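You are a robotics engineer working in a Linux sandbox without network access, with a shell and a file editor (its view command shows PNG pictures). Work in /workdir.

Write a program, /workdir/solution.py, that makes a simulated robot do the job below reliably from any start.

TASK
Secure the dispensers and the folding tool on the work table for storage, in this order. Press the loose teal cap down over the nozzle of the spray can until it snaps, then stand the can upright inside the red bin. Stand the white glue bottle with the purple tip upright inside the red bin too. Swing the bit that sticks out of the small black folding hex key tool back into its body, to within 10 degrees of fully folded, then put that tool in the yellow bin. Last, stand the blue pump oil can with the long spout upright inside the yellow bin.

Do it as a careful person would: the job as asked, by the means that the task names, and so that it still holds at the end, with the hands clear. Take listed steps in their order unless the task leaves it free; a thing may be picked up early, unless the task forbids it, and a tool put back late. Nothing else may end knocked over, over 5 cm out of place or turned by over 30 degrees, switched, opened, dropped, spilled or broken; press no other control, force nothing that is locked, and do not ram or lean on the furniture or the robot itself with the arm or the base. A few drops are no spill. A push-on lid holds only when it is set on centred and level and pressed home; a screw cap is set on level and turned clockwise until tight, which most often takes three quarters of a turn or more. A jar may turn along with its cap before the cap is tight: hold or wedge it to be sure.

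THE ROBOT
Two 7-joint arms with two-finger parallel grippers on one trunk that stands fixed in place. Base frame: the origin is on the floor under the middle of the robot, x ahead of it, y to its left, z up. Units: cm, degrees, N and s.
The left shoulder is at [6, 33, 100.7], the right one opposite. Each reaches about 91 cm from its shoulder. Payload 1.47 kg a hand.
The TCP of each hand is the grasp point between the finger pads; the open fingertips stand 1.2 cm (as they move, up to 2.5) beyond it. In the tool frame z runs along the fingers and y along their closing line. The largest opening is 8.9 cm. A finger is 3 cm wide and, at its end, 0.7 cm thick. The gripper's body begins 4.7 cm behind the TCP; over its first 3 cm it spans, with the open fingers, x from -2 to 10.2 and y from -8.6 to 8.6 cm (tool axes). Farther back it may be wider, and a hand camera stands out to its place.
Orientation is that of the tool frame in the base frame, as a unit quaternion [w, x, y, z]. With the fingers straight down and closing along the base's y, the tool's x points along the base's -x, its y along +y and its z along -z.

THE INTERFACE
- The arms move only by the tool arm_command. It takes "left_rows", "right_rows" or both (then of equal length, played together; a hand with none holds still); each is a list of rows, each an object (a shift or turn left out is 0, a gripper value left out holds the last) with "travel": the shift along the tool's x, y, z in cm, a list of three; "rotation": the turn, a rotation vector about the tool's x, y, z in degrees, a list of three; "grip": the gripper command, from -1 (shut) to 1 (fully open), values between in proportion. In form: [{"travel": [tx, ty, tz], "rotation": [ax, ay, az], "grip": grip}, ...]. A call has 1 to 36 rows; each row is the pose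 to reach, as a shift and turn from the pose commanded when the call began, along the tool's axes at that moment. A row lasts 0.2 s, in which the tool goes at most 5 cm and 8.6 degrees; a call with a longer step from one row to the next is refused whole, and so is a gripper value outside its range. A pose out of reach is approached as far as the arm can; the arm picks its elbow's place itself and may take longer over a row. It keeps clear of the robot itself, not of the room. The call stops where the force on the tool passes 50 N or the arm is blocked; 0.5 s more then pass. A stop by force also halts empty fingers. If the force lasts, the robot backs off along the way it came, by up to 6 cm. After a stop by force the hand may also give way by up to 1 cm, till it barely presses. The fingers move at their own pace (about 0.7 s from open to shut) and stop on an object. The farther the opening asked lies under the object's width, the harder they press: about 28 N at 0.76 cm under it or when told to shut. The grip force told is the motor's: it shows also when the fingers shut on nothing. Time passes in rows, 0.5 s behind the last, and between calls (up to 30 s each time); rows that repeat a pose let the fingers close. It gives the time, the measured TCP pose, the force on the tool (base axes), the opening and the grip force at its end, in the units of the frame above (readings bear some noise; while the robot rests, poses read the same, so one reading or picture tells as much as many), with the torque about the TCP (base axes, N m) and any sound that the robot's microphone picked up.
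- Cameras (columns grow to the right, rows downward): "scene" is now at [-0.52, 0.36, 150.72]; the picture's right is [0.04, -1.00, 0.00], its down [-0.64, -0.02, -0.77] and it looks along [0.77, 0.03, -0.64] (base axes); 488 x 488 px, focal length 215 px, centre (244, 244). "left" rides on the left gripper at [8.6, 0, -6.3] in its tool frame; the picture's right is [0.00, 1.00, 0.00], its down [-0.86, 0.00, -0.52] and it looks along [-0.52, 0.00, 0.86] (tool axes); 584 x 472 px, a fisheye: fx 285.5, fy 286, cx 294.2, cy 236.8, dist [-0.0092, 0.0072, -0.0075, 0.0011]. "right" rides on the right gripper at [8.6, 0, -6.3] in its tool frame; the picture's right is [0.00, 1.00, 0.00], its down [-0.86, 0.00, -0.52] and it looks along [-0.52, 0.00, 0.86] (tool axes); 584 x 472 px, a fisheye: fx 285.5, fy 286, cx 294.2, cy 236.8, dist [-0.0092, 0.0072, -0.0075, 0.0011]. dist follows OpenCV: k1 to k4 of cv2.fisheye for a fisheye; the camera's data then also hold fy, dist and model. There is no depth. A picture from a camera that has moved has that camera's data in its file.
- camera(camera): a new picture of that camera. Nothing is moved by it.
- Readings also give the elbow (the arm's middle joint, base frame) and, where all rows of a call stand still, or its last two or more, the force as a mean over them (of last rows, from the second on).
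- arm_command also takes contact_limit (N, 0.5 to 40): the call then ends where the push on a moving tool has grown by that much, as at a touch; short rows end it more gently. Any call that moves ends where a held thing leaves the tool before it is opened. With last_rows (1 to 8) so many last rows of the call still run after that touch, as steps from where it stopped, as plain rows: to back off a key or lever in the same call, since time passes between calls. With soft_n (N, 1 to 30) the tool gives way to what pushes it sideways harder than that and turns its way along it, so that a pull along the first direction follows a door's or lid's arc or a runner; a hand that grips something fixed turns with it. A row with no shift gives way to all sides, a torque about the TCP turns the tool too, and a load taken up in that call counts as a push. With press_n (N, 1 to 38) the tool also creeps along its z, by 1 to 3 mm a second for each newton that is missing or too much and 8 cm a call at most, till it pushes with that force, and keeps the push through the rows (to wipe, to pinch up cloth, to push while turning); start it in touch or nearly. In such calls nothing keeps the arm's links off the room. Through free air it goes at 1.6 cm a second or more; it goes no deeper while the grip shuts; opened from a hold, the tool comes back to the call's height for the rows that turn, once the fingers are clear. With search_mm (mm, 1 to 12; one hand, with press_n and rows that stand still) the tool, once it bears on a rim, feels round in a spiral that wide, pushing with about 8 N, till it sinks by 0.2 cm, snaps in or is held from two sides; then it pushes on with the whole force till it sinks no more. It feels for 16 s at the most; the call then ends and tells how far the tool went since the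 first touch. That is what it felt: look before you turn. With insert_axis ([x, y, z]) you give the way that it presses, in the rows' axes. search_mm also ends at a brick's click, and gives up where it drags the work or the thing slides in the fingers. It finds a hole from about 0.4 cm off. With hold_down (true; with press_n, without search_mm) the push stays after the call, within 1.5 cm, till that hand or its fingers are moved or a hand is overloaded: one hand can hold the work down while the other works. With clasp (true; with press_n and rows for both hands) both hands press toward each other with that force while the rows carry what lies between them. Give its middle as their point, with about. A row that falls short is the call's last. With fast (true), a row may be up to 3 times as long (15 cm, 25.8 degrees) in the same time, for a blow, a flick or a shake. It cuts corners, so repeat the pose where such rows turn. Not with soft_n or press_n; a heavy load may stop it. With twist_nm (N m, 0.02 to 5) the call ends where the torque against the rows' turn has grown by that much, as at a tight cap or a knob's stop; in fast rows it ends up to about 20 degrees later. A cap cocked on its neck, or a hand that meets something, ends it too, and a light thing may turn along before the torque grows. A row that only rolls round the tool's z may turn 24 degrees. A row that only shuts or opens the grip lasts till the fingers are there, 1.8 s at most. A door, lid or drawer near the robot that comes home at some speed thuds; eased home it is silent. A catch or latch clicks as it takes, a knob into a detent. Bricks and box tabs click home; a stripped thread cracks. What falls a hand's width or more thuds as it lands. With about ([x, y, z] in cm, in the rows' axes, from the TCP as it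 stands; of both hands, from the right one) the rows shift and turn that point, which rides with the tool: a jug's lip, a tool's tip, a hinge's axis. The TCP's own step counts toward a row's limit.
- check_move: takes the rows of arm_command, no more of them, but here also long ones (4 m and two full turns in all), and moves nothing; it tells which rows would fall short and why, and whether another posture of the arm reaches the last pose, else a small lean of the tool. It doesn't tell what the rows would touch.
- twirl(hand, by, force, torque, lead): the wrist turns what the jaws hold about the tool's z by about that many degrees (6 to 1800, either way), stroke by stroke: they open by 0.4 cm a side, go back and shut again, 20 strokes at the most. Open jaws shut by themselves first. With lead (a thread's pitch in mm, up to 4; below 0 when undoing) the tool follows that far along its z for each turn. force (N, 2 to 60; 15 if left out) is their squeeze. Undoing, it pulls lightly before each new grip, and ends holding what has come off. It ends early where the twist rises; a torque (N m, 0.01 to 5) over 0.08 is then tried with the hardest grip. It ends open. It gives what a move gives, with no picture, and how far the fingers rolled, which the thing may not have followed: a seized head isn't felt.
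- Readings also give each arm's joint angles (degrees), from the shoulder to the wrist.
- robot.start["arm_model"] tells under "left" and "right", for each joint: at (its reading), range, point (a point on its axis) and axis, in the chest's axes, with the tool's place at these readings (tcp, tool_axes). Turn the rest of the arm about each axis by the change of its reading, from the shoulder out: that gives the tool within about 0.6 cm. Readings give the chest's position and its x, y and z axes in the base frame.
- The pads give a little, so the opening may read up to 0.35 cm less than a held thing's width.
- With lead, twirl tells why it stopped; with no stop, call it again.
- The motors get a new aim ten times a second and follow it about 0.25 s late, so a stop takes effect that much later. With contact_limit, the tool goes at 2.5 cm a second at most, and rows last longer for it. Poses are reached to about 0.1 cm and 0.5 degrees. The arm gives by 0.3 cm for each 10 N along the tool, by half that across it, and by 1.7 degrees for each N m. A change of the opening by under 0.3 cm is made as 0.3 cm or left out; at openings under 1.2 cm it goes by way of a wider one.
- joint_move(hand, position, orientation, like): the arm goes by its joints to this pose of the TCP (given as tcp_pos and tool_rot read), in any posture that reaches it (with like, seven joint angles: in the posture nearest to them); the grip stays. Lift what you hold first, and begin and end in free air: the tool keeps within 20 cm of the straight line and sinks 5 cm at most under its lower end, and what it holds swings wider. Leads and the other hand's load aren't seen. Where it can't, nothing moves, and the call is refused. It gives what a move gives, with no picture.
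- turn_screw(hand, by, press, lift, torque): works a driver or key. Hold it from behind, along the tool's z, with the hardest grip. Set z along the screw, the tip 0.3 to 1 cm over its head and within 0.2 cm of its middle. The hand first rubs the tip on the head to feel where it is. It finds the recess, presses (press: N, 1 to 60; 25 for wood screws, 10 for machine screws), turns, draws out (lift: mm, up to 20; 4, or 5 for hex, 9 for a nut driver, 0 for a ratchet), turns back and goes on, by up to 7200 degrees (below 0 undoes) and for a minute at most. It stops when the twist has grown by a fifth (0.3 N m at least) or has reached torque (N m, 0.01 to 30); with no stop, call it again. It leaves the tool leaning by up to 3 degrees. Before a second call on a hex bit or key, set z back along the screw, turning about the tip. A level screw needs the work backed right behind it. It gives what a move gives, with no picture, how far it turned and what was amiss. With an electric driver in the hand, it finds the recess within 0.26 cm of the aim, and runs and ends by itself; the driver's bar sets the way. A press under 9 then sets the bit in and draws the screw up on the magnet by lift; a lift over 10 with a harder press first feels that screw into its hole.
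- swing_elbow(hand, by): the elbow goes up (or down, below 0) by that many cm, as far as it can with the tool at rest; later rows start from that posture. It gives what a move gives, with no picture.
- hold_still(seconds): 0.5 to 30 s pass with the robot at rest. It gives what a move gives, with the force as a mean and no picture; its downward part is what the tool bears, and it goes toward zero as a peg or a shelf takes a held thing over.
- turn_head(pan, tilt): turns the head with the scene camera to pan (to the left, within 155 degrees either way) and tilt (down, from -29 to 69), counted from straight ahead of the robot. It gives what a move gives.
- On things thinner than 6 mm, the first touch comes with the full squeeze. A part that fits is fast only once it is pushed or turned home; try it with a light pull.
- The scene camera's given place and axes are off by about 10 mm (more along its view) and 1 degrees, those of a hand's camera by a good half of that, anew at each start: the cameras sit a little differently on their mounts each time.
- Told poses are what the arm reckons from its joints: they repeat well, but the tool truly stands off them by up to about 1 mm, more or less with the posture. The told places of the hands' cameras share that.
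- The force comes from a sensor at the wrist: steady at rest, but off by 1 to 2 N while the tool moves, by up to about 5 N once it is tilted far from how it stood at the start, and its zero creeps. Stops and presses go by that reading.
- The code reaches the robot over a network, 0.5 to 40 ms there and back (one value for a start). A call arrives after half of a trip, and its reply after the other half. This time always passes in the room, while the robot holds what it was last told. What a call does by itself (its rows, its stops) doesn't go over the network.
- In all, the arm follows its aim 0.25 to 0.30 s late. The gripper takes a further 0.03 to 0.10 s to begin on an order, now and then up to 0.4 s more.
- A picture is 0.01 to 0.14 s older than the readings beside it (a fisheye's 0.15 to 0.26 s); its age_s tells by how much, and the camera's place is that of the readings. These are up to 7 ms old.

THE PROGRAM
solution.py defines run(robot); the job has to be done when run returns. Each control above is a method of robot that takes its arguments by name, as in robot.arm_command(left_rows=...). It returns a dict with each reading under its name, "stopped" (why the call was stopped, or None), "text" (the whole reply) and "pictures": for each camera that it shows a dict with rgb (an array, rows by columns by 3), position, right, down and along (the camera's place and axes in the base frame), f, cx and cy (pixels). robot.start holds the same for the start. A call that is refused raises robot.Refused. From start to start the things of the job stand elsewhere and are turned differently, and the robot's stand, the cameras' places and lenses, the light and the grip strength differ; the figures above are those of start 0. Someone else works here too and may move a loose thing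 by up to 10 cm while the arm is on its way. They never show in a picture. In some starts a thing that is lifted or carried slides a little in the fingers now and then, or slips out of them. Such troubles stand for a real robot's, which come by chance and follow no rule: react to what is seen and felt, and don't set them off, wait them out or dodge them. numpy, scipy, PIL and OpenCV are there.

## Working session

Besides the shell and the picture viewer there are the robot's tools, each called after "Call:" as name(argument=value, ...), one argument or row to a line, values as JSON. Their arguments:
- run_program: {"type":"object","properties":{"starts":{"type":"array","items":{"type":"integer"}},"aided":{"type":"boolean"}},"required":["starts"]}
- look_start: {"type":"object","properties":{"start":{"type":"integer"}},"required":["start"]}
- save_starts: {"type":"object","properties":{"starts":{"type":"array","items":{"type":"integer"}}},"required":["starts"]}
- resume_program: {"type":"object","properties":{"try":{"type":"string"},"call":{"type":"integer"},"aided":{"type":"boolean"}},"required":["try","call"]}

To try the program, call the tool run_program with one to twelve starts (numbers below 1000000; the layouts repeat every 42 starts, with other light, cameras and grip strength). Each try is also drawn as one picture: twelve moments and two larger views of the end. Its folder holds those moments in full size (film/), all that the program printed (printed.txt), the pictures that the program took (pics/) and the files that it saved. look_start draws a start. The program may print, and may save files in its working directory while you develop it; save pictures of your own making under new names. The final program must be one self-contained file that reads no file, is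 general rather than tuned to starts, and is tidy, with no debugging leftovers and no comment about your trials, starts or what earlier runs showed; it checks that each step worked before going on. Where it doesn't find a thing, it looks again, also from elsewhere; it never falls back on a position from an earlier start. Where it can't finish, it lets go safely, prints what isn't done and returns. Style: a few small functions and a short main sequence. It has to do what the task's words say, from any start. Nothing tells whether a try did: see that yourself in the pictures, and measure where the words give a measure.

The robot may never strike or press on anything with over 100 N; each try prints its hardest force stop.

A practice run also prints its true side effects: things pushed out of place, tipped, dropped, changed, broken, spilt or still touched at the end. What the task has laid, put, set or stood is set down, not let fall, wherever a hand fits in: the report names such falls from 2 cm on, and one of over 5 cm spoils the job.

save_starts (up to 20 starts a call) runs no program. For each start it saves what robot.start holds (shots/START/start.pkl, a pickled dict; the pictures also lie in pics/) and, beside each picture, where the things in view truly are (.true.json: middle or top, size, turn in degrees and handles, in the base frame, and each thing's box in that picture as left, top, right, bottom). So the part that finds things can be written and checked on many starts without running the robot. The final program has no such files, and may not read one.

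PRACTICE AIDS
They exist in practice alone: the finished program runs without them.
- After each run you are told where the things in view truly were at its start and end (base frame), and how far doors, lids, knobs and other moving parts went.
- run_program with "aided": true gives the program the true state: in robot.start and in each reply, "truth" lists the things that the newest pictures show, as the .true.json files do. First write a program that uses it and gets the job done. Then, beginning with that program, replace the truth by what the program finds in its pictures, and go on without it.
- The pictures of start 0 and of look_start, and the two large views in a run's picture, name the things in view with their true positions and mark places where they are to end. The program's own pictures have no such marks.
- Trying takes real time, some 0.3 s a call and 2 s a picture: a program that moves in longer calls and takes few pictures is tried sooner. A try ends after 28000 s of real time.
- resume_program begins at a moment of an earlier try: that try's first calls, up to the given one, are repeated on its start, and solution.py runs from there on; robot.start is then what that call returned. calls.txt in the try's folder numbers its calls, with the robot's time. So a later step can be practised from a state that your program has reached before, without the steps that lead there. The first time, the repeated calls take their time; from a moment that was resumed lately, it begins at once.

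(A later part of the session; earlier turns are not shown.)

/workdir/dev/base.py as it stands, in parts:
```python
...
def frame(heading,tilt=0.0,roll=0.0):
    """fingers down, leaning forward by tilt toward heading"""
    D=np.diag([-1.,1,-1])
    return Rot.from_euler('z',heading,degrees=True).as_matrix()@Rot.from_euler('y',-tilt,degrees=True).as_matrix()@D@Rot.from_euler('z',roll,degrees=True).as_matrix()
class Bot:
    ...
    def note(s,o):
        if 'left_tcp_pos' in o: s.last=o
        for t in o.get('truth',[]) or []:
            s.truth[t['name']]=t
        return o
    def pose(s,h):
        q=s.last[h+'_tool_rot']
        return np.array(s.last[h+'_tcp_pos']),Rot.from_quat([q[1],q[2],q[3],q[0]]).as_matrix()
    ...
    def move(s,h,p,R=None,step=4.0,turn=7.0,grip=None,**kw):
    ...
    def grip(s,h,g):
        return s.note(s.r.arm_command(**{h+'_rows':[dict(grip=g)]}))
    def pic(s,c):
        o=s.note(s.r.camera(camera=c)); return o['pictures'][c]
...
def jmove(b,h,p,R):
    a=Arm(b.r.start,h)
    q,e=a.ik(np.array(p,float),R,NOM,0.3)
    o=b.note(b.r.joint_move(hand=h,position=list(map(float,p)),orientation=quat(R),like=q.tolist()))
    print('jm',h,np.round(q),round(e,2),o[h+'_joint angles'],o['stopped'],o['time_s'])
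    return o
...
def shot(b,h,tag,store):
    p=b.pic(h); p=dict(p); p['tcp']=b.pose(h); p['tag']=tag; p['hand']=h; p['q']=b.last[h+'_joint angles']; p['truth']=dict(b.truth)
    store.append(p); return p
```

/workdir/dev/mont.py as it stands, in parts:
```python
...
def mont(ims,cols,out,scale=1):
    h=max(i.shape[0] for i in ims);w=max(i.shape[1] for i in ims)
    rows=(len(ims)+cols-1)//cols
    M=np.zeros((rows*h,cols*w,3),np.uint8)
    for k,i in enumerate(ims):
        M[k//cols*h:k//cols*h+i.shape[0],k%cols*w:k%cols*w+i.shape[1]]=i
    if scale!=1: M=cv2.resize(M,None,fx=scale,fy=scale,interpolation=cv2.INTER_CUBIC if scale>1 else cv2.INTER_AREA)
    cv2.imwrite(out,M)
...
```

```bash
cd /workdir; python3 - <<'E'
import sys;sys.path.insert(0,'dev')
from base import *; from mont import mont
np.set_printoptions(precision=2,suppress=True,linewidth=150)
S=pickle.load(open('runs/007_start25/S.pkl','rb'))
for i,s in enumerate(S):
    p,R=s['tcp']
    print(i,s['tag'],s['hand'],p,R.T@(s['position']-p),R.T@s['along'],np.round(s['q']))
mont([s['rgb'][...,::-1] for s in S if s['tag']!='cal'],4,'dev/m.png',0.8)
E
```

```text
0 cal left [ 48.02  30.03 108.01] [ 8.57 -0.05 -6.34] [-0.52  0.    0.86] [  1. -34.   3. 140.  -0.  43.   5.]
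1 cal left [ 54.97  22.   105.94] [ 8.58 -0.05 -6.33] [-0.52 -0.    0.86] [ 13.  -2.  -3. 107.   6.  68. -36.]
2 cal left [ 52.07  12.08 106.04] [ 8.58 -0.01 -6.37] [-0.52 -0.    0.86] [ 30. -20.  -5. 142.  46.  13. -55.]
3 cal left [ 56.06  39.89 105.95] [ 8.65 -0.08 -6.32] [-0.52  0.    0.86] [-64. -34.  58. 137.   5.  24.  35.]
4 cal left [ 59.99  29.94 104.04] [ 8.66 -0.07 -6.32] [-0.52  0.    0.86] [-118.  -21.  111.   94.   17.   75.   37.]
5 cal left [ 50.    30.02 107.95] [ 8.59 -0.06 -6.35] [-0.52  0.    0.86] [-133.   50.  138.  153.  -92.   28.   72.]
6 cal right [ 47.93 -29.98 108.  ] [ 8.53  0.09 -6.4 ] [-0.52  0.    0.86] [  0. -34.   4. 140.   1.  44.   4.]
7 cal right [ 55.08 -21.99 105.98] [ 8.47 -0.05 -6.35] [-0.52  0.    0.86] [ 12.  -2.  -2. 106.   6.  68. -37.]
8 cal right [ 51.92 -12.05 106.02] [ 8.52 -0.01 -6.46] [-0.52  0.    0.86] [ 29. -20.  -3. 142.  47.  14. -56.]
9 cal right [ 55.96 -40.03 106.  ] [ 8.61  0.1  -6.39] [-0.52  0.    0.86] [-65. -34.  58. 137.   6.  25.  34.]
10 cal right [ 60.   -30.   103.93] [ 8.57  0.16 -6.37] [-0.52 -0.    0.86] [-117.  -21.  110.   94.   17.   75.   36.]
11 cal right [ 50.03 -29.94 108.13] [ 8.55  0.05 -6.46] [-0.52 -0.    0.86] [-128.   53.  136.  152.  -93.   33.   71.]
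12 oil right [ 68.54 -52.05 100.11] [ 8.51  0.06 -6.42] [-0.52  0.    0.86] [-81.  52.  85.  98. -60.  52.  15.]
13 oil right [ 63.2  -44.4   96.02] [ 8.59  0.15 -6.39] [-0.51 -0.    0.86] [ -77.   19.   77.  128. -109.   46.  118.]
14 oil right [ 57.43 -59.04  94.93] [ 8.63  0.03 -6.5 ] [-0.51  0.    0.86] [-102.   90.   81.   94. -172.  -31.   81.]
15 oil right [ 57.5  -58.59  94.58] [ 8.64  0.04 -6.49] [-0.52 -0.    0.86] [-100.   88.   80.   92. -172.  -33.   81.]
16 glue right [ 63.92 -33.63  97.55] [ 8.52  0.05 -6.42] [-0.52 -0.    0.86] [   9.   25.  -15.   82. -169.  -43.  171.]
17 glue right [ 59.36 -26.89  95.48] [ 8.61  0.15 -6.37] [-0.52 -0.    0.86] [  78.   94. -115.  115.  -95.  -59.  176.]
18 glue right [ 59.3  -41.97  95.01] [ 8.56 -0.04 -6.48] [-0.52  0.    0.86] [  6.  52. -58. 100. -78. -95.  50.]
19 can left [ 51.69   3.12 100.  ] [ 8.62 -0.06 -6.36] [-0.52  0.    0.86] [-96.   2. 134. 122. -31.  40.  59.]
20 can left [39.97 -5.78 95.02] [ 8.61 -0.07 -6.3 ] [-0.52  0.    0.86] [ 39.  44.  48. 107. -96. 125. 143.]
21 can left [46.95 -5.3  95.84] [ 8.62 -0.09 -6.31] [-0.52  0.    0.86] [ 25.  44.  57.  89. -81. 112. 134.]
```

View /workdir/dev/m.png

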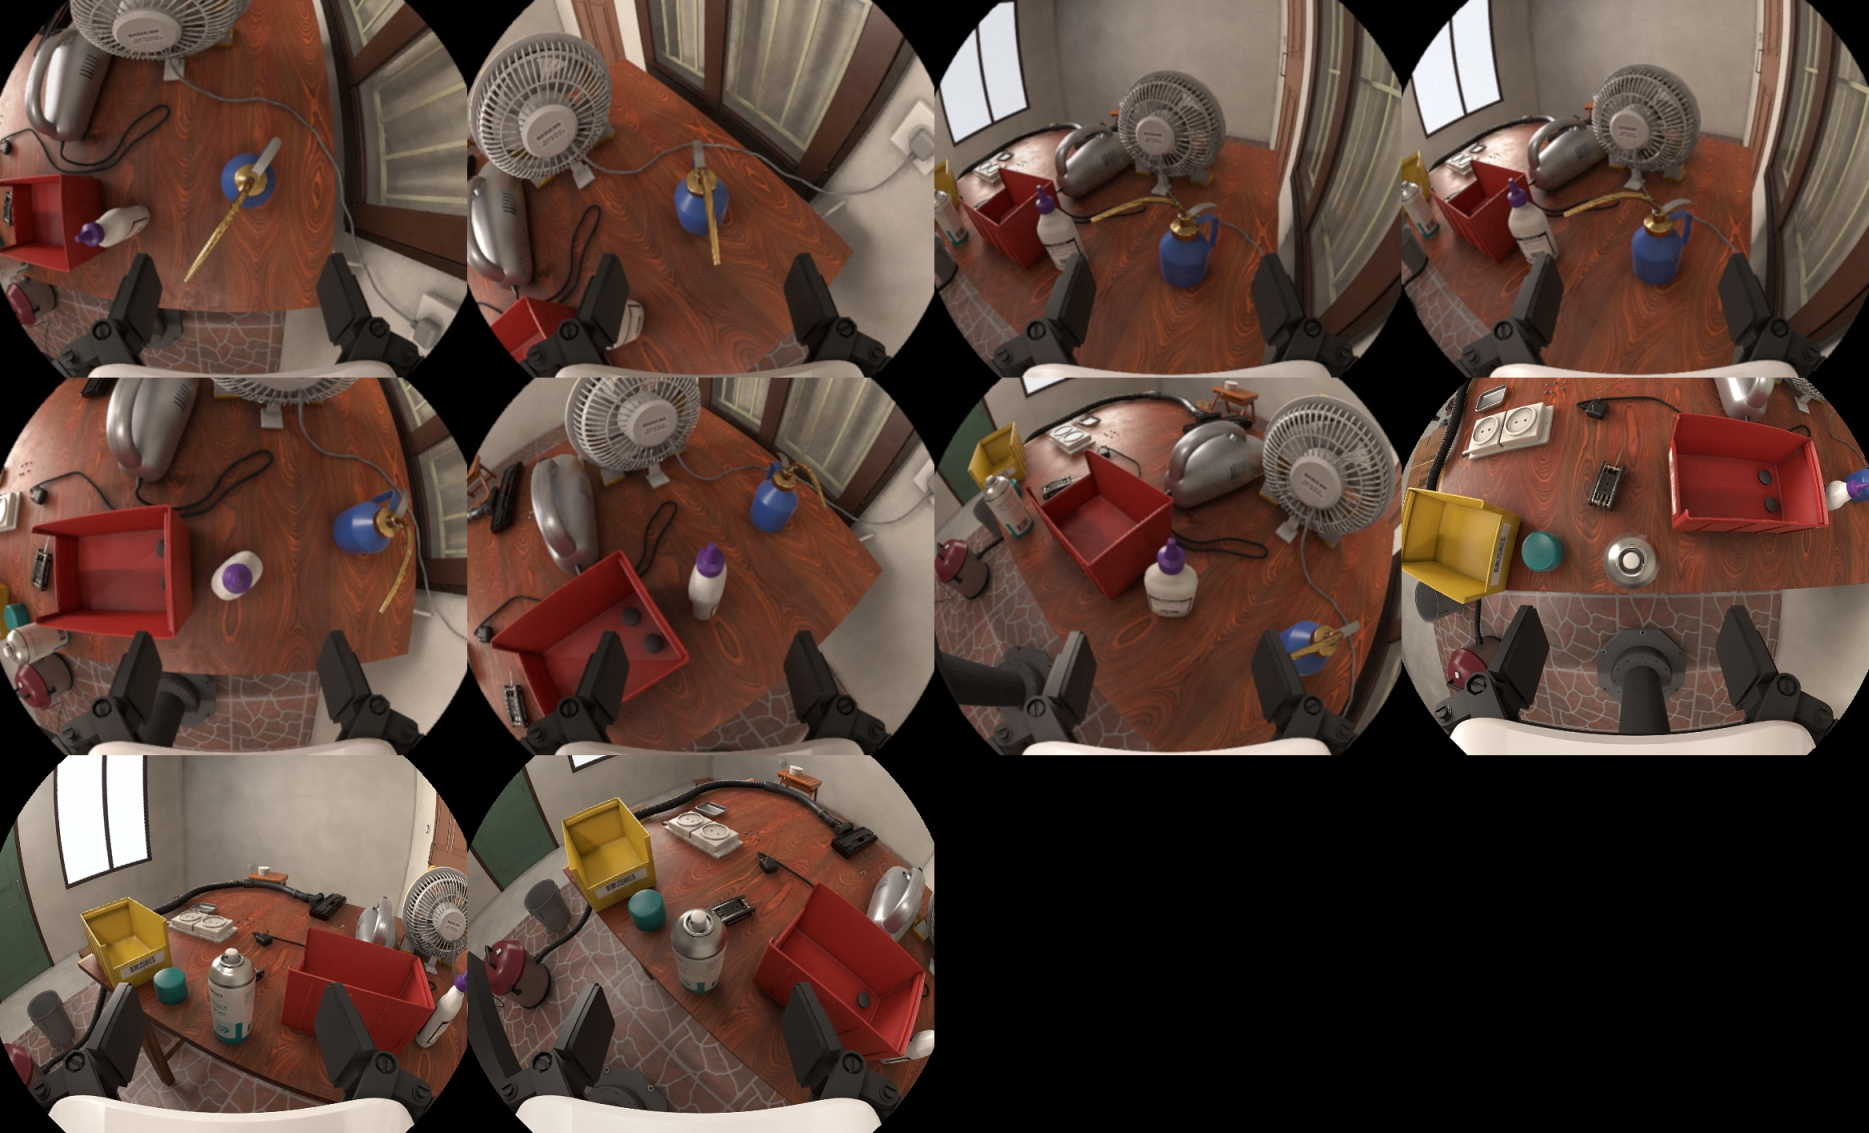

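```bash
cd /workdir; cat > dev/cal.py <<'E'
import numpy as np, cv2, pickle, time
from scipy.spatial.transform import Rotation as Rot
from scipy.optimize import least_squares
class View:
    def __init__(s,pic,mount=np.zeros(6)):
        s.pic=pic; s.rgb=pic['rgb']; s.k=pic['dist']
        s.f=np.array([pic['f'],pic['fy']]); s.c=np.array([pic['cx'],pic['cy']])
        s.remount(mount)
    def remount(s,m):
        p=s.pic; R=np.column_stack([p['right'],p['down'],p['along']])
        R=Rot.from_matrix(R).as_matrix()
        s.pos=p['position']+R@m[:3]; s.R=R@Rot.from_rotvec(m[3:6],degrees=True).as_matrix()
    def bend(s,t):
        t2=t*t;k=s.k
        return t*(1+t2*(k[0]+t2*(k[1]+t2*(k[2]+t2*k[3]))))
    def project(s,P):
        q=(P-s.pos)@s.R; r=np.hypot(q[...,0],q[...,1])+1e-9
        t=np.minimum(np.arctan2(r,q[...,2]),1.5)
        return q[...,:2]*(s.bend(t)/r)[...,None]*s.f+s.c-OFF
    def rays(s,uv):
        d=(uv+OFF-s.c)/s.f; r=np.hypot(d[...,0],d[...,1])+1e-9
        T=np.linspace(0,1.5,600); t=np.interp(r,s.bend(T),T)
        return np.concatenate([d*(np.sin(t)/r)[...,None],np.cos(t)[...,None]],-1)@s.R.T
OFF=0.0
def features(v):
    g=cv2.cvtColor(v.rgb,cv2.COLOR_RGB2GRAY)
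    g=cv2.createCLAHE(3,(6,6)).apply(g)
    h,w=g.shape; m=np.zeros_like(g); cv2.circle(m,(int(v.c[0]),int(v.c[1])),290,255,-1); m[int(h*.88):]=0
    m[285:,:225]=0;m[285:,365:]=0
    k,d=cv2.SIFT_create(2500,contrastThreshold=0.015,enable_precise_upscale=True).detectAndCompute(g,m)
    return np.array([p.pt for p in k]),d
def meet(a,b,ua,ub):
    ra,rb=a.rays(ua),b.rays(ub); n=np.cross(ra,rb); nn=(n*n).sum(1)+1e-9; d=b.pos-a.pos
    ta=(np.cross(d,rb)*n).sum(1)/nn; tb=(np.cross(d,ra)*n).sum(1)/nn
    gap=(d*n).sum(1)/np.sqrt(nn)
    return (a.pos+ra*ta[:,None]+b.pos+rb*tb[:,None])/2,gap/np.hypot(ta,tb)*285,np.minimum(ta,tb),np.sqrt(nn)
def calibrate(views,verbose=True):
    F=[features(v) for v in views]; pairs=[]
    for i in range(len(views)):
        for j in range(i):
            ms=[m for m,n in cv2.BFMatcher().knnMatch(F[i][1],F[j][1],k=2) if m.distance<.75*n.distance]
            if not ms: continue
            ua=F[i][0][[m.queryIdx for m in ms]];ub=F[j][0][[m.trainIdx for m in ms]]
            P,e,t,s=meet(views[i],views[j],ua,ub)
            k=(abs(e)<12)&(t>12)&(t<150)
            if k.sum()>5: pairs.append((views[i],views[j],ua[k],ub[k]))
    def res(m):
        for v in views: v.remount(m)
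        return np.concatenate([meet(*p)[1] for p in pairs]+[m*.5])
    m=np.zeros(6)
    for sc in (2,.5): m=least_squares(res,m,loss='cauchy',f_scale=sc).x
    r=res(m); P=np.vstack([meet(*p)[0] for p in pairs]); P=P[abs(r[:-6])<1]
    h,e=np.histogram(P[:,2],np.arange(40,100,.5)); z=e[np.argmax(np.convolve(h,[1,1,1],'same'))]+.25
    Q=P[abs(P[:,2]-z)<1]; z=np.median(Q[:,2])
    if verbose: print([len(p[2]) for p in pairs],np.round(m,3),'med',np.median(abs(r)).round(3),'z',z.round(3),len(Q),np.linalg.lstsq(np.c_[Q[:,:2]-Q[:,:2].mean(0),np.ones(len(Q))],Q[:,2],rcond=None)[0].round(4))
    return m,z
if __name__=='__main__':
    S=pickle.load(open('runs/007_start25/S.pkl','rb'))
    for OFF in (0,.5):
      for h in ('left','right'):
        t=time.time()
        calibrate([View(s) for s in S if s['hand']==h and s['tag']=='cal'])
        calibrate([View(s) for s in S if s['hand']==h]); print(time.time()-t)
E
python3 dev/cal.py | sed 's/^\[[0-9, ]*\]/../'
```

```text
.. [ 0.224  0.558  0.078 -0.177  0.439 -0.119] med 0.265 z 71.636 897 [6.90000e-03 5.10000e-03 7.16796e+01]
.. [ 0.218  0.569  0.118 -0.172  0.442 -0.11 ] med 0.29 z 71.674 1348 [2.60000e-03 4.00000e-03 7.17134e+01]
3.1290111541748047
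.. [-0.404 -0.867 -0.774  0.118  0.212  0.108] med 0.302 z 71.298 314 [-4.00000e-03  7.90000e-03  7.12413e+01]
.. [-0.188 -0.873 -0.491  0.098  0.102  0.113] med 0.495 z 71.631 1281 [2.50000e-03 1.70000e-03 7.16486e+01]
4.371928453445435
.. [ 0.213  0.549  0.078 -0.079  0.346 -0.124] med 0.27 z 71.649 898 [7.90000e-03 4.60000e-03 7.16905e+01]
.. [ 0.211  0.561  0.118 -0.073  0.346 -0.115] med 0.296 z 71.682 1352 [2.7000e-03 4.1000e-03 7.1722e+01]
3.1199042797088623
.. [-0.415 -0.891 -0.78   0.203  0.119  0.109] med 0.304 z 71.29 316 [-2.90000e-03  7.70000e-03  7.12511e+01]
.. [-0.196 -0.893 -0.494  0.186  0.01   0.107] med 0.494 z 71.635 1288 [3.10000e-03 1.60000e-03 7.16525e+01]
4.299882650375366
```

```bash
cd /workdir; cat > dev/rect.py <<'E'
import numpy as np,cv2
def rect(v,o,ex,ey,xr,yr,res=30,grid=True):
    xs=np.arange(xr[0],xr[1],1/res); ys=np.arange(yr[1],yr[0],-1/res)
    P=np.array(o)+xs[None,:,None]*np.array(ex)+ys[:,None,None]*np.array(ey)
    uv=v.project(P).astype(np.float32)
    im=cv2.remap(v.rgb[...,::-1].copy(),uv[...,0],uv[...,1],cv2.INTER_CUBIC)
    im=(255*(im/255.)**.75).astype(np.uint8)
    if grid:
        g=im.copy()
        for x in range(int(np.ceil(xr[0])),int(xr[1])+1):
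            c=int((x-xr[0])*res); cv2.line(g,(c,0),(c,len(ys)),(0,255,0) if x==0 else (255,255,255),1)
        for y in range(int(np.ceil(yr[0])),int(yr[1])+1):
            c=int((yr[1]-y)*res); cv2.line(g,(0,c),(len(xs),c),(0,255,0) if y==0 else (255,255,255),1)
        im=cv2.addWeighted(im,.75,g,.25,0)
        for x in range(int(np.ceil(xr[0])),int(xr[1])+1):
            if x%2==0: cv2.putText(im,str(x),(int((x-xr[0])*res)-6,12),0,.4,(0,255,255),1)
        for y in range(int(np.ceil(yr[0])),int(yr[1])+1):
            if y%2==0: cv2.putText(im,str(y),(0,int((yr[1]-y)*res)+4),0,.4,(0,255,255),1)
    return im
E
python3 - <<'E'
import sys;sys.path.insert(0,'dev')
from cal import *; from rect import rect; from mont import mont
S=pickle.load(open('runs/007_start25/S.pkl','rb'))
mr=np.array([-0.188,-0.873,-0.491,0.098,0.102,0.113]); ml=np.array([0.218,0.569,0.118,-0.172,0.442,-0.11])
a=np.radians(-34); e=np.array([np.cos(a),np.sin(a),0]); n=np.array([-e[1],e[0],0]); z=np.array([0,0,1.])
o=np.array([72.3,-52.1,71.5])
ims=[rect(View(S[15],mr),o,e,z,(-11,11),(-1,21),26),rect(View(S[12],mr),o+[0,0,12],e,n,(-11,11),(-11,11),26)]
def side(v,o,xr,yr):
    d=np.array(o)-v.pos; d[2]=0; d/=np.linalg.norm(d); return rect(v,o,np.cross(d,z),z,xr,yr,26)
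ims.append(np.hstack([side(View(S[20],ml),[55.4,3.1,71.5],(-5.5,5.5),(-1,21)),side(View(S[15],mr),[67.7,-33.5,71.5],(-5.5,5.5),(-1,21))]))
mont(ims,3,'dev/m.png')
E
```

```text
(no output)
```

View /workdir/dev/m.png

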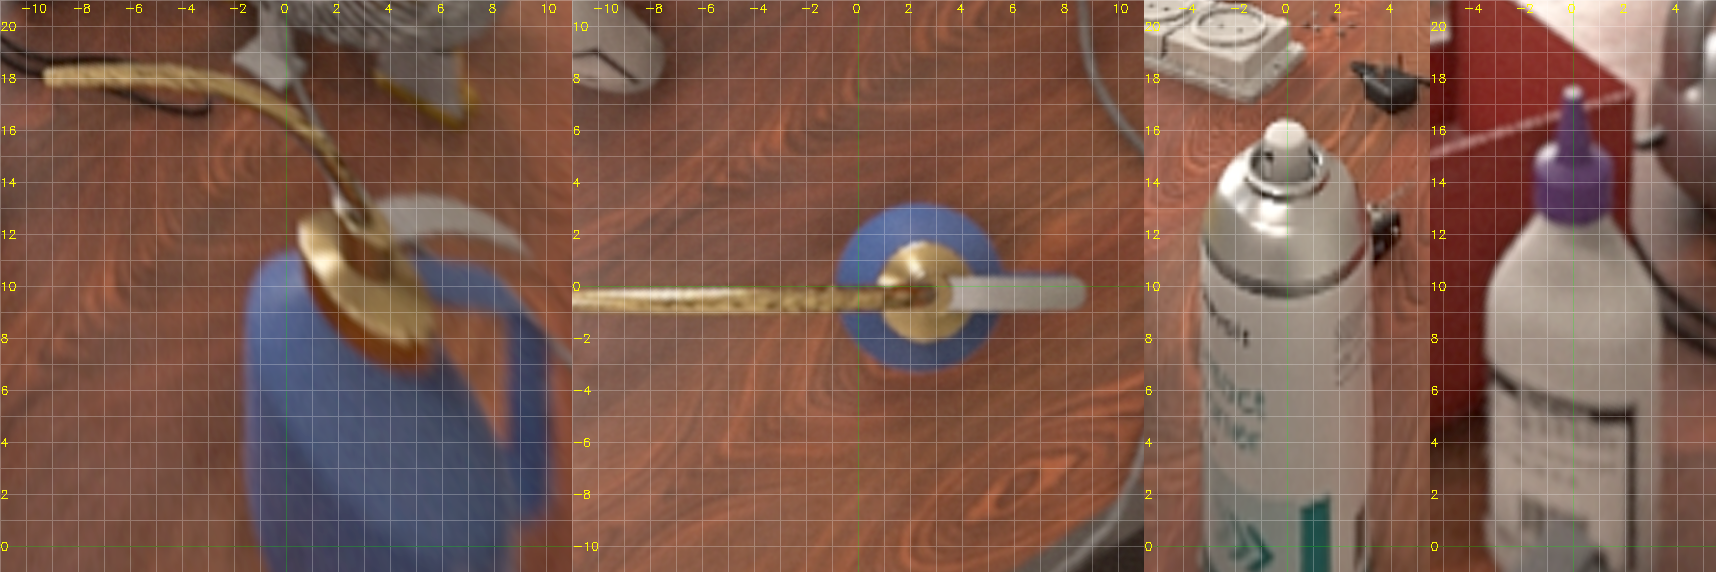

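```bash
cd /workdir; python3 - <<'E'
s=open('dev/base.py').read()
s=s.replace("    p=b.pic(h); p=dict(p)","    b.note(b.r.hold_still(seconds=0.5)); p=b.pic(h); p=dict(p); p['other']=b.pose('left' if h=='right' else 'right'); p['w']=(b.last['left_grip_width'],b.last['right_grip_width'])")
s=s.replace("    print('jm',h,np.round(q),round(e,2),o[h+'_joint angles'],o['stopped'],o['time_s'])","    if o['stopped'] or e>.1 or np.abs(q-o[h+'_joint angles']).max()>8: print('jm',h,np.round(q),round(e,2),o[h+'_joint angles'],o['stopped'],o['time_s'])")
open('dev/base.py','w').write(s)
E
cat > solution.py <<'E'
import sys,os; sys.path.insert(0,'/workdir/dev')
from base import *
def run(robot):
    b=Bot(robot)
    T=b.truth; S=[]
    jmove(b,'left',[48,30,108],frame(0,30,180))
    jmove(b,'right',[48,-35,108],frame(0,30,180))
    for h,sg in (('left',1),('right',-1)):
        for p,hd,t in [([52,30,106],0,30),([55,14,104],-45,10),([58,16,104],-30,50),([60,38,104],40,40),([62,30,104],45,5),([52,30,106],-5,15)]:
            jmove(b,h,np.array(p)*[1,sg,1],frame(hd*sg,t,180)); shot(b,h,'cal',S)
    jmove(b,'right',[62,-45,90],frame(-12,70,180)); shot(b,'right','oil',S)
    jmove(b,'right',[62,-45,79],frame(-12,75,180)); shot(b,'right','oil',S)
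    jmove(b,'right',[60,-40,104],frame(-12,50,180)); shot(b,'right','oil',S)
    # left hand shown to the right camera
    jmove(b,'right',[58,-12,112],frame(75,75,180))
    for roll in (90,180):
        jmove(b,'left',[66,10,102],frame(0,0,roll))
        for g in ((1,0,-1) if roll==90 else (-1,)):
            b.grip('left',g); shot(b,'right','hand',S)
    jmove(b,'left',[66,10,102],frame(0,0,270)); b.grip('left',0.15); shot(b,'right','hand',S)
    pickle.dump(S,open('S.pkl','wb'))
E
```

```text
(no output)
```

Call:
run_program(
  starts=[21],
  aided=true,
)

```text
start 21: the program ran to its end; ended at 74 s after 66 calls; force stops 0; side effects: none; picture: runs/008_start21/film.png
truly, at the start (base frame, cm): contact cleaner can middle [73.2, 19.0, 79.6], turned -3.0 degrees; glue bottle middle [72.4, -32.3, 80.2], turned 163.0 degrees; folding hex key tool middle [69.2, 9.3, 72.6], turned 19.0 degrees; parts bin middle [67.7, 46.4, 77.7], turned -178.0 degrees; oil can middle [75.3, -51.0, 80.8], turned 74.0 degrees
truly, at the end (base frame, cm): contact cleaner can middle [73.2, 19.0, 79.6], turned -3.0 degrees; parts bin top [68.2, -14.6, 71.9], turned -16.0 degrees; glue bottle middle [72.4, -32.3, 80.2], turned 163.0 degrees; fold-out cross-head bit middle [67.7, 14.4, 72.5], turned to 178.0 degrees (shut 0.0, open 180.0); folding hex key tool middle [69.2, 9.3, 72.6], turned 19.0 degrees; parts bin middle [67.7, 46.4, 77.7], turned -178.0 degrees; oil can middle [75.3, -51.0, 80.8], turned 74.0 degrees; parts bin top [67.7, 46.4, 71.9], turned -178.0 degrees; two millimetre hex key middle [67.7, 11.0, 72.6], turned to 0.0 degrees (shut 0.0, open 180.0); four millimetre hex key middle [69.0, 7.1, 72.7], turned to 0.0 degrees (shut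 0.0, open 180.0); five millimetre hex key middle [69.6, 7.3, 72.7], turned to 0.0 degrees (shut 0.0, open 180.0); three millimetre hex key middle [69.4, 11.6, 72.6], turned to 0.0 degrees (shut 0.0, open 180.0); six millimetre hex key middle [70.4, 7.6, 72.7], turned to 0.0 degrees (shut 0.0, open 180.0); lid middle [62.0, 23.0, 73.8], turned 90.0 degrees; spare nozzle wheel middle [66.9, -6.4, 72.4], turned -16.0 degrees; spare nozzle wheel middle [72.4, -7.3, 72.4], turned -16.0 degrees
truly, parts that move: fold-out cross-head bit turns from 0 (shut) to 180 (open) degrees: 178 at the start, 178 to 178 on the way, 178 at the end; six millimetre hex key turns from 0 (shut) to 180 (open) degrees: 0 at the start, 0 to 0 on the way, 0 at the end; three millimetre hex key turns from 0 (shut) to 180 (open) degrees: 0 at the start, 0 to 0 on the way, 0 at the end; four millimetre hex key turns from 0 (shut) to 180 (open) degrees: 0 at the start, 0 to 0 on the way, 0 at the end; five millimetre hex key turns from 0 (shut) to 180 (open) degrees: 0 at the start, 0 to 0 on the way, 0 at the end; two millimetre hex key turns from 0 (shut) to 180 (open) degrees: 0 at the start, 0 to 0 on the way, 0 at the end
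```

```bash
cd /workdir; python3 - <<'E'
import sys;sys.path.insert(0,'dev')
from cal import *; from rect import rect; from mont import mont
np.set_printoptions(precision=2,suppress=True,linewidth=150)
S=pickle.load(open('runs/008_start21/S.pkl','rb'))
print(np.array([s['tcp'][1].T@(s['position']-s['tcp'][0]) for s in S]).T)
ml,z=calibrate([View(s) for s in S if s['hand']=='left'])
calibrate([View(s) for s in S if s['hand']=='right' and s['tag']=='cal'])
mr,z=calibrate([View(s) for s in S if s['hand']=='right' and s['tag']!='hand'])
a=np.radians(74); e=np.array([np.cos(a),np.sin(a),0]); n=np.array([-e[1],e[0],0]); z=np.array([0,0,1.])
o=np.array([75.3,-51,71.5])+2.9*e
ims=[rect(View(S[13],mr),o,e,z,(-13,9),(-1,21),26)]
for s in S[15:]:
    p,R=s['other']; v=View(s,mr); q=R.T@(v.pos-p); print(q,s['w'])
    ax=1 if abs(q[0])>abs(q[1]) else 0
    ims.append(rect(v,p,R[:,ax],-R[:,2],(-11,11),(-4,18),26))
mont(ims,3,'dev/m.png')
E
```

```text
[[ 8.66  8.68  8.65  8.66  8.63  8.66  8.76  8.75  8.75  8.68  8.64  8.76  8.7   8.68  8.72  8.68  8.68  8.68  8.68  8.68]
 [ 0.02  0.02  0.02  0.04  0.06  0.05 -0.1   0.01 -0.03 -0.15 -0.16 -0.07 -0.13 -0.11 -0.12  0.09  0.09  0.09  0.09  0.09]
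 [-6.29 -6.3  -6.27 -6.3  -6.32 -6.29 -6.28 -6.33 -6.23 -6.33 -6.3  -6.3  -6.22 -6.23 -6.24 -6.23 -6.23 -6.23 -6.23 -6.22]]
[147, 112, 134, 115, 51, 72, 183, 133, 50, 132, 318, 227, 118, 99, 155] [ 0.25  0.34  0.19 -0.21 -0.5   0.29] med 0.235 z 71.654 349 [ 0.    0.   71.71]
[86, 57, 43, 101, 40, 39, 133, 75, 20, 128, 207, 135, 70, 91, 115] [-0.12  0.01  0.58 -0.43  0.48  0.04] med 0.219 z 71.544 332 [-0.   -0.   71.58]
[86, 57, 43, 101, 40, 39, 133, 75, 20, 128, 207, 135, 70, 91, 115, 27, 6, 60, 17, 31, 12, 6, 38, 14, 28, 74, 80, 11, 35, 224, 86, 58, 64, 37] [-0.06 -0.    0.58 -0.44  0.45  0.07] med 0.246 z 71.604 762 [-0.    0.   71.64]
[-25.18  -8.91 -19.61] (8.89, 8.89)
[-25.19  -8.91 -19.61] (4.48, 8.89)
[-25.19  -8.91 -19.61] (0.0, 8.89)
[ -8.78  25.18 -19.68] (0.0, 8.89)
[ 25.06   8.91 -19.63] (5.09, 8.89)
```

View /workdir/dev/m.png

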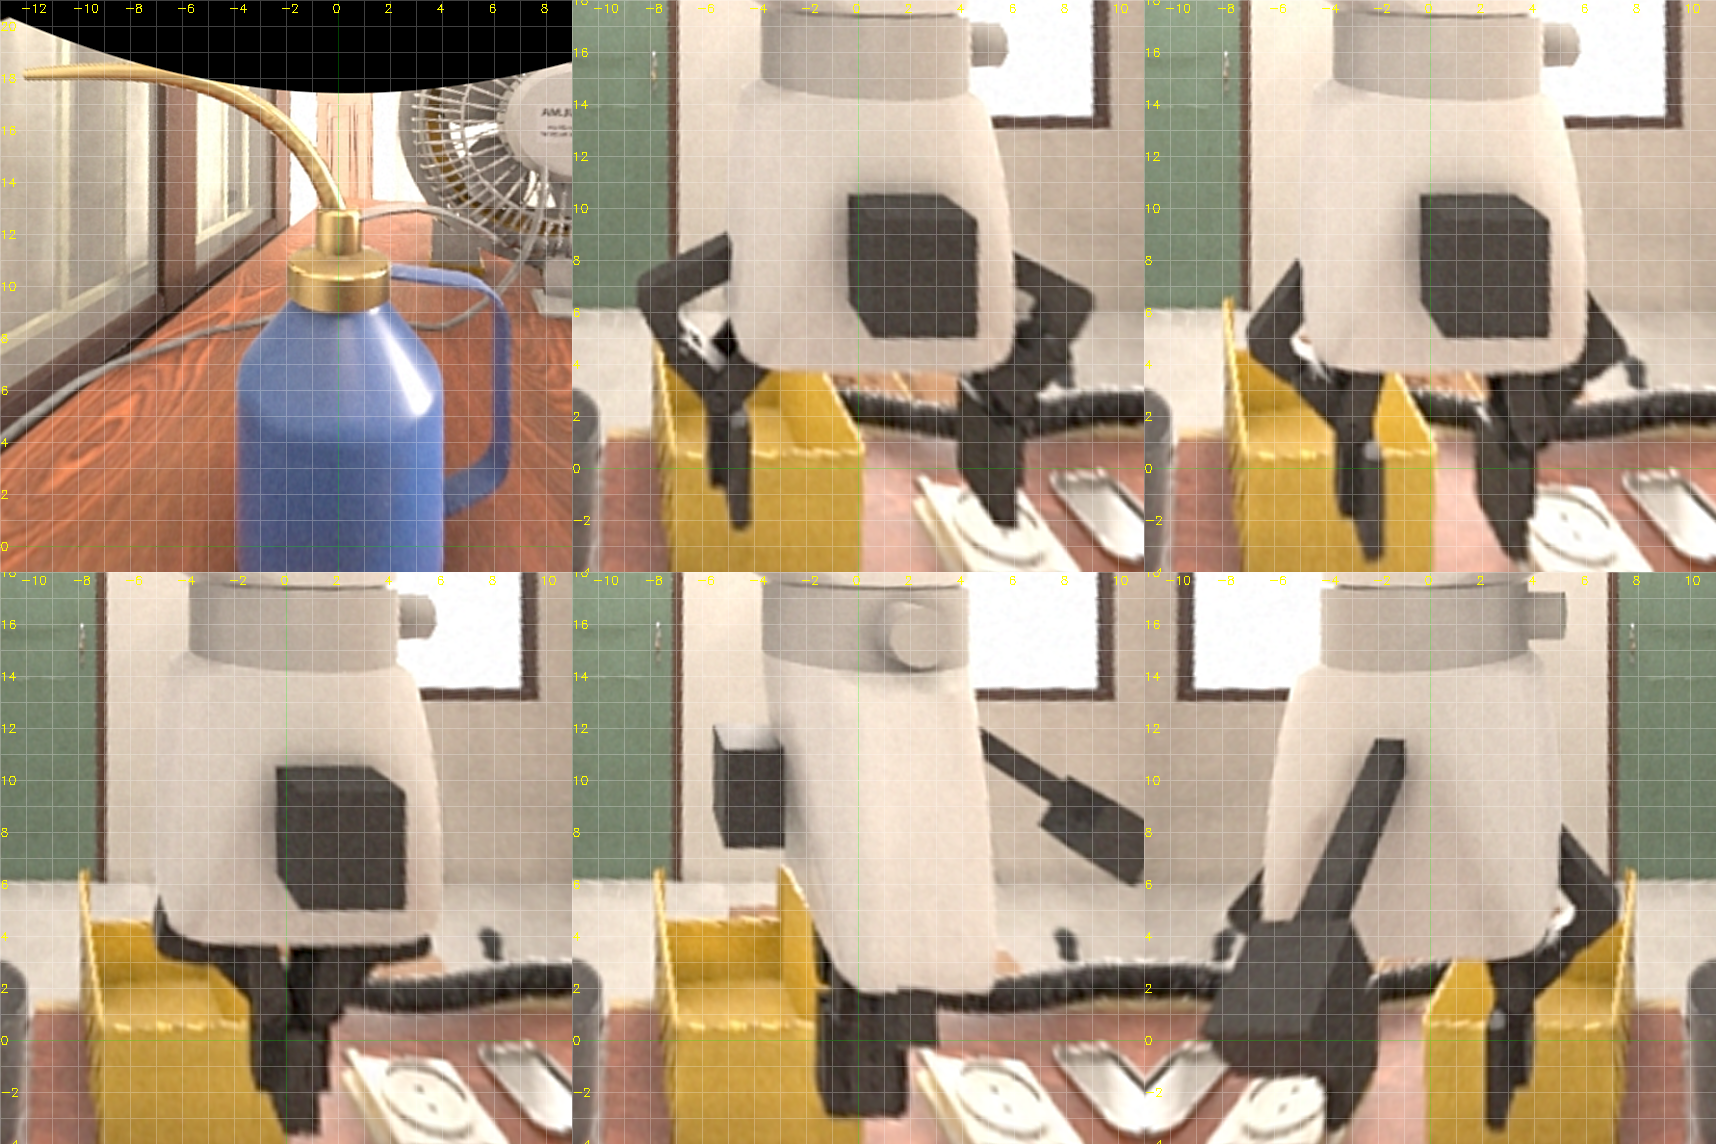

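```bash
cd /workdir; python3 - <<'E'
import sys;sys.path.insert(0,'dev')
from cal import *; from rect import rect; from mont import mont
np.set_printoptions(precision=2,suppress=True,linewidth=150)
S=pickle.load(open('runs/008_start21/S.pkl','rb'))
ml=np.array([ 0.25,0.34,0.19,-0.21,-0.5,0.29]); mr=np.array([-0.06,0,0.58,-0.44,0.45,0.07])
a=np.radians(-178); e=np.array([np.cos(a),np.sin(a),0]); n=np.array([-e[1],e[0],0]); z=np.array([0,0,1.])
o=np.array([67.7,46.4,71.5])
ims=[rect(View(S[3],ml),o+12.5*z,-n,e,(-14,14),(-10,10),26)]
ims.append(rect(View(S[2],ml),o-11.6*n,e,z,(-14,14),(-3,17),26))
S2=pickle.load(open('runs/007_start25/S.pkl','rb')); m2=np.array([0.218,0.569,0.118,-0.172,0.442,-0.11])
a=np.radians(-15); e=np.array([np.cos(a),np.sin(a),0]); n=np.array([-e[1],e[0],0]);o=np.array([59.6,36.5,71.5])
ims.append(rect(View(S2[21],m2),o-11.6*n,e,z,(-14,14),(-3,17),26))
a=np.radians(-178); e=np.array([np.cos(a),np.sin(a),0]); n=np.array([-e[1],e[0],0]);o=np.array([67.9,-14.7,71.5])
ims.append(rect(View(S2[20],m2),o+7.4*e,-n,z,(-14,14),(-3,17),26))
mont(ims,2,'dev/m.png')
# wall points
V=[View(s,np.array([-0.188,-0.873,-0.491,0.098,0.102,0.113])) for s in S2[6:19]];F=[features(v) for v in V];PP=[]
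for i in range(len(V)):
  for j in range(i):
    ms=[m for m,n in cv2.BFMatcher().knnMatch(F[i][1],F[j][1],k=2) if m.distance<.7*n.distance]
    if not ms: continue
    P,e,t,s=meet(V[i],V[j],F[i][0][[m.queryIdx for m in ms]],F[j][0][[m.trainIdx for m in ms]]); PP.append(P[(abs(e)<1)&(t>10)&(s>.2)])
P=np.vstack(PP); k=P[:,1]<-58
print(np.histogram(P[k&(P[:,2]>74),1],np.arange(-90,-57,1.))[0]); print(np.histogram(P[k&(abs(P[:,2]-71.5)<.7),1],np.arange(-90,-57,1.))[0])
E
```

```text
[0 0 0 0 0 0 0 2 0 1 0 0 1 0 0 0 0 0 1 0 0 0 0 0 0 0 0 0 0 0 0 0]
[ 0  0  0  0  0  0  0  0  0  0  0  0  0  0  0  0  0  0  0  0  0  0  5 35 10  1  2  1  1  3  0  3]
```

View /workdir/dev/m.png

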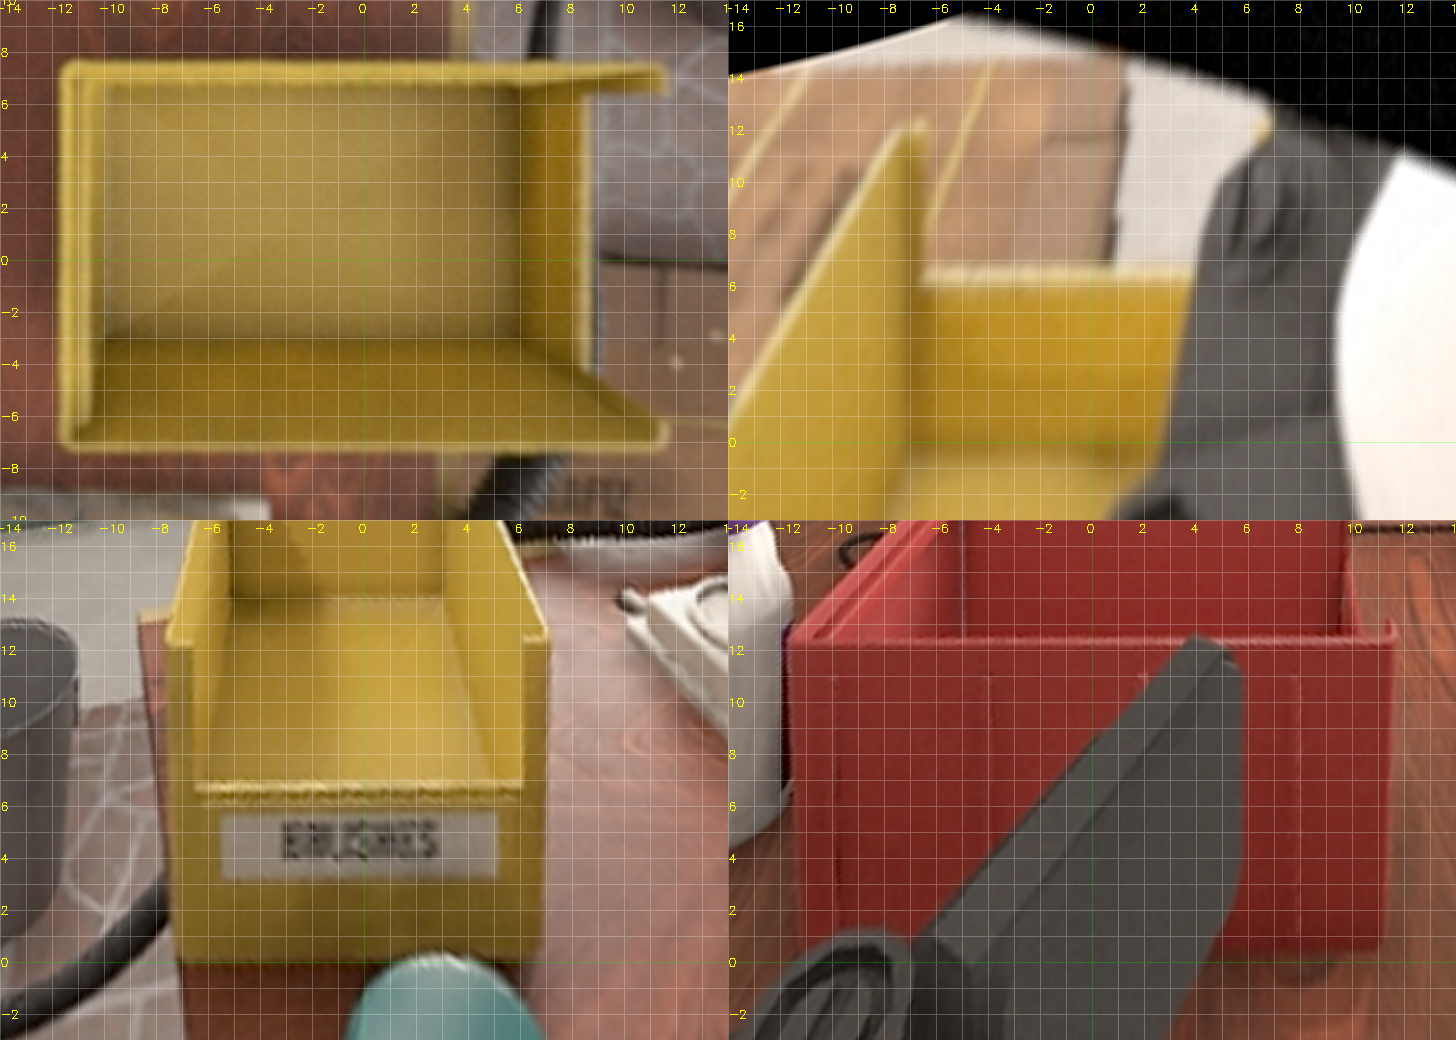

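```bash
cd /workdir; cat > solution.py <<'E'
import sys,os; sys.path.insert(0,'/workdir/dev')
from base import *
def run(robot):
    b=Bot(robot); S=[]; AT=[]
    for h,sg in (('left',1),('right',-1)):
        p,R=b.pose(h); b.move(h,[p[0],p[1],max(p[2],112)])
        jmove(b,h,[48,sg*33,112],frame(0,25,180))
    for h,sg in (('left',1),('right',-1)):
        for p,hd,t in [([54,12,107],-45,15),([58,14,106],-30,50),([62,28,106],45,10),([56,44,107],35,42),([48,33,112],0,25)]:
            jmove(b,h,np.array(p)*[1,sg,1],frame(hd*sg,t,180)); shot(b,h,'cal',S)
            AT+=b.last.get('truth',[])
    pickle.dump((S,AT),open('S.pkl','wb'))
E
```

```text
(no output)
```

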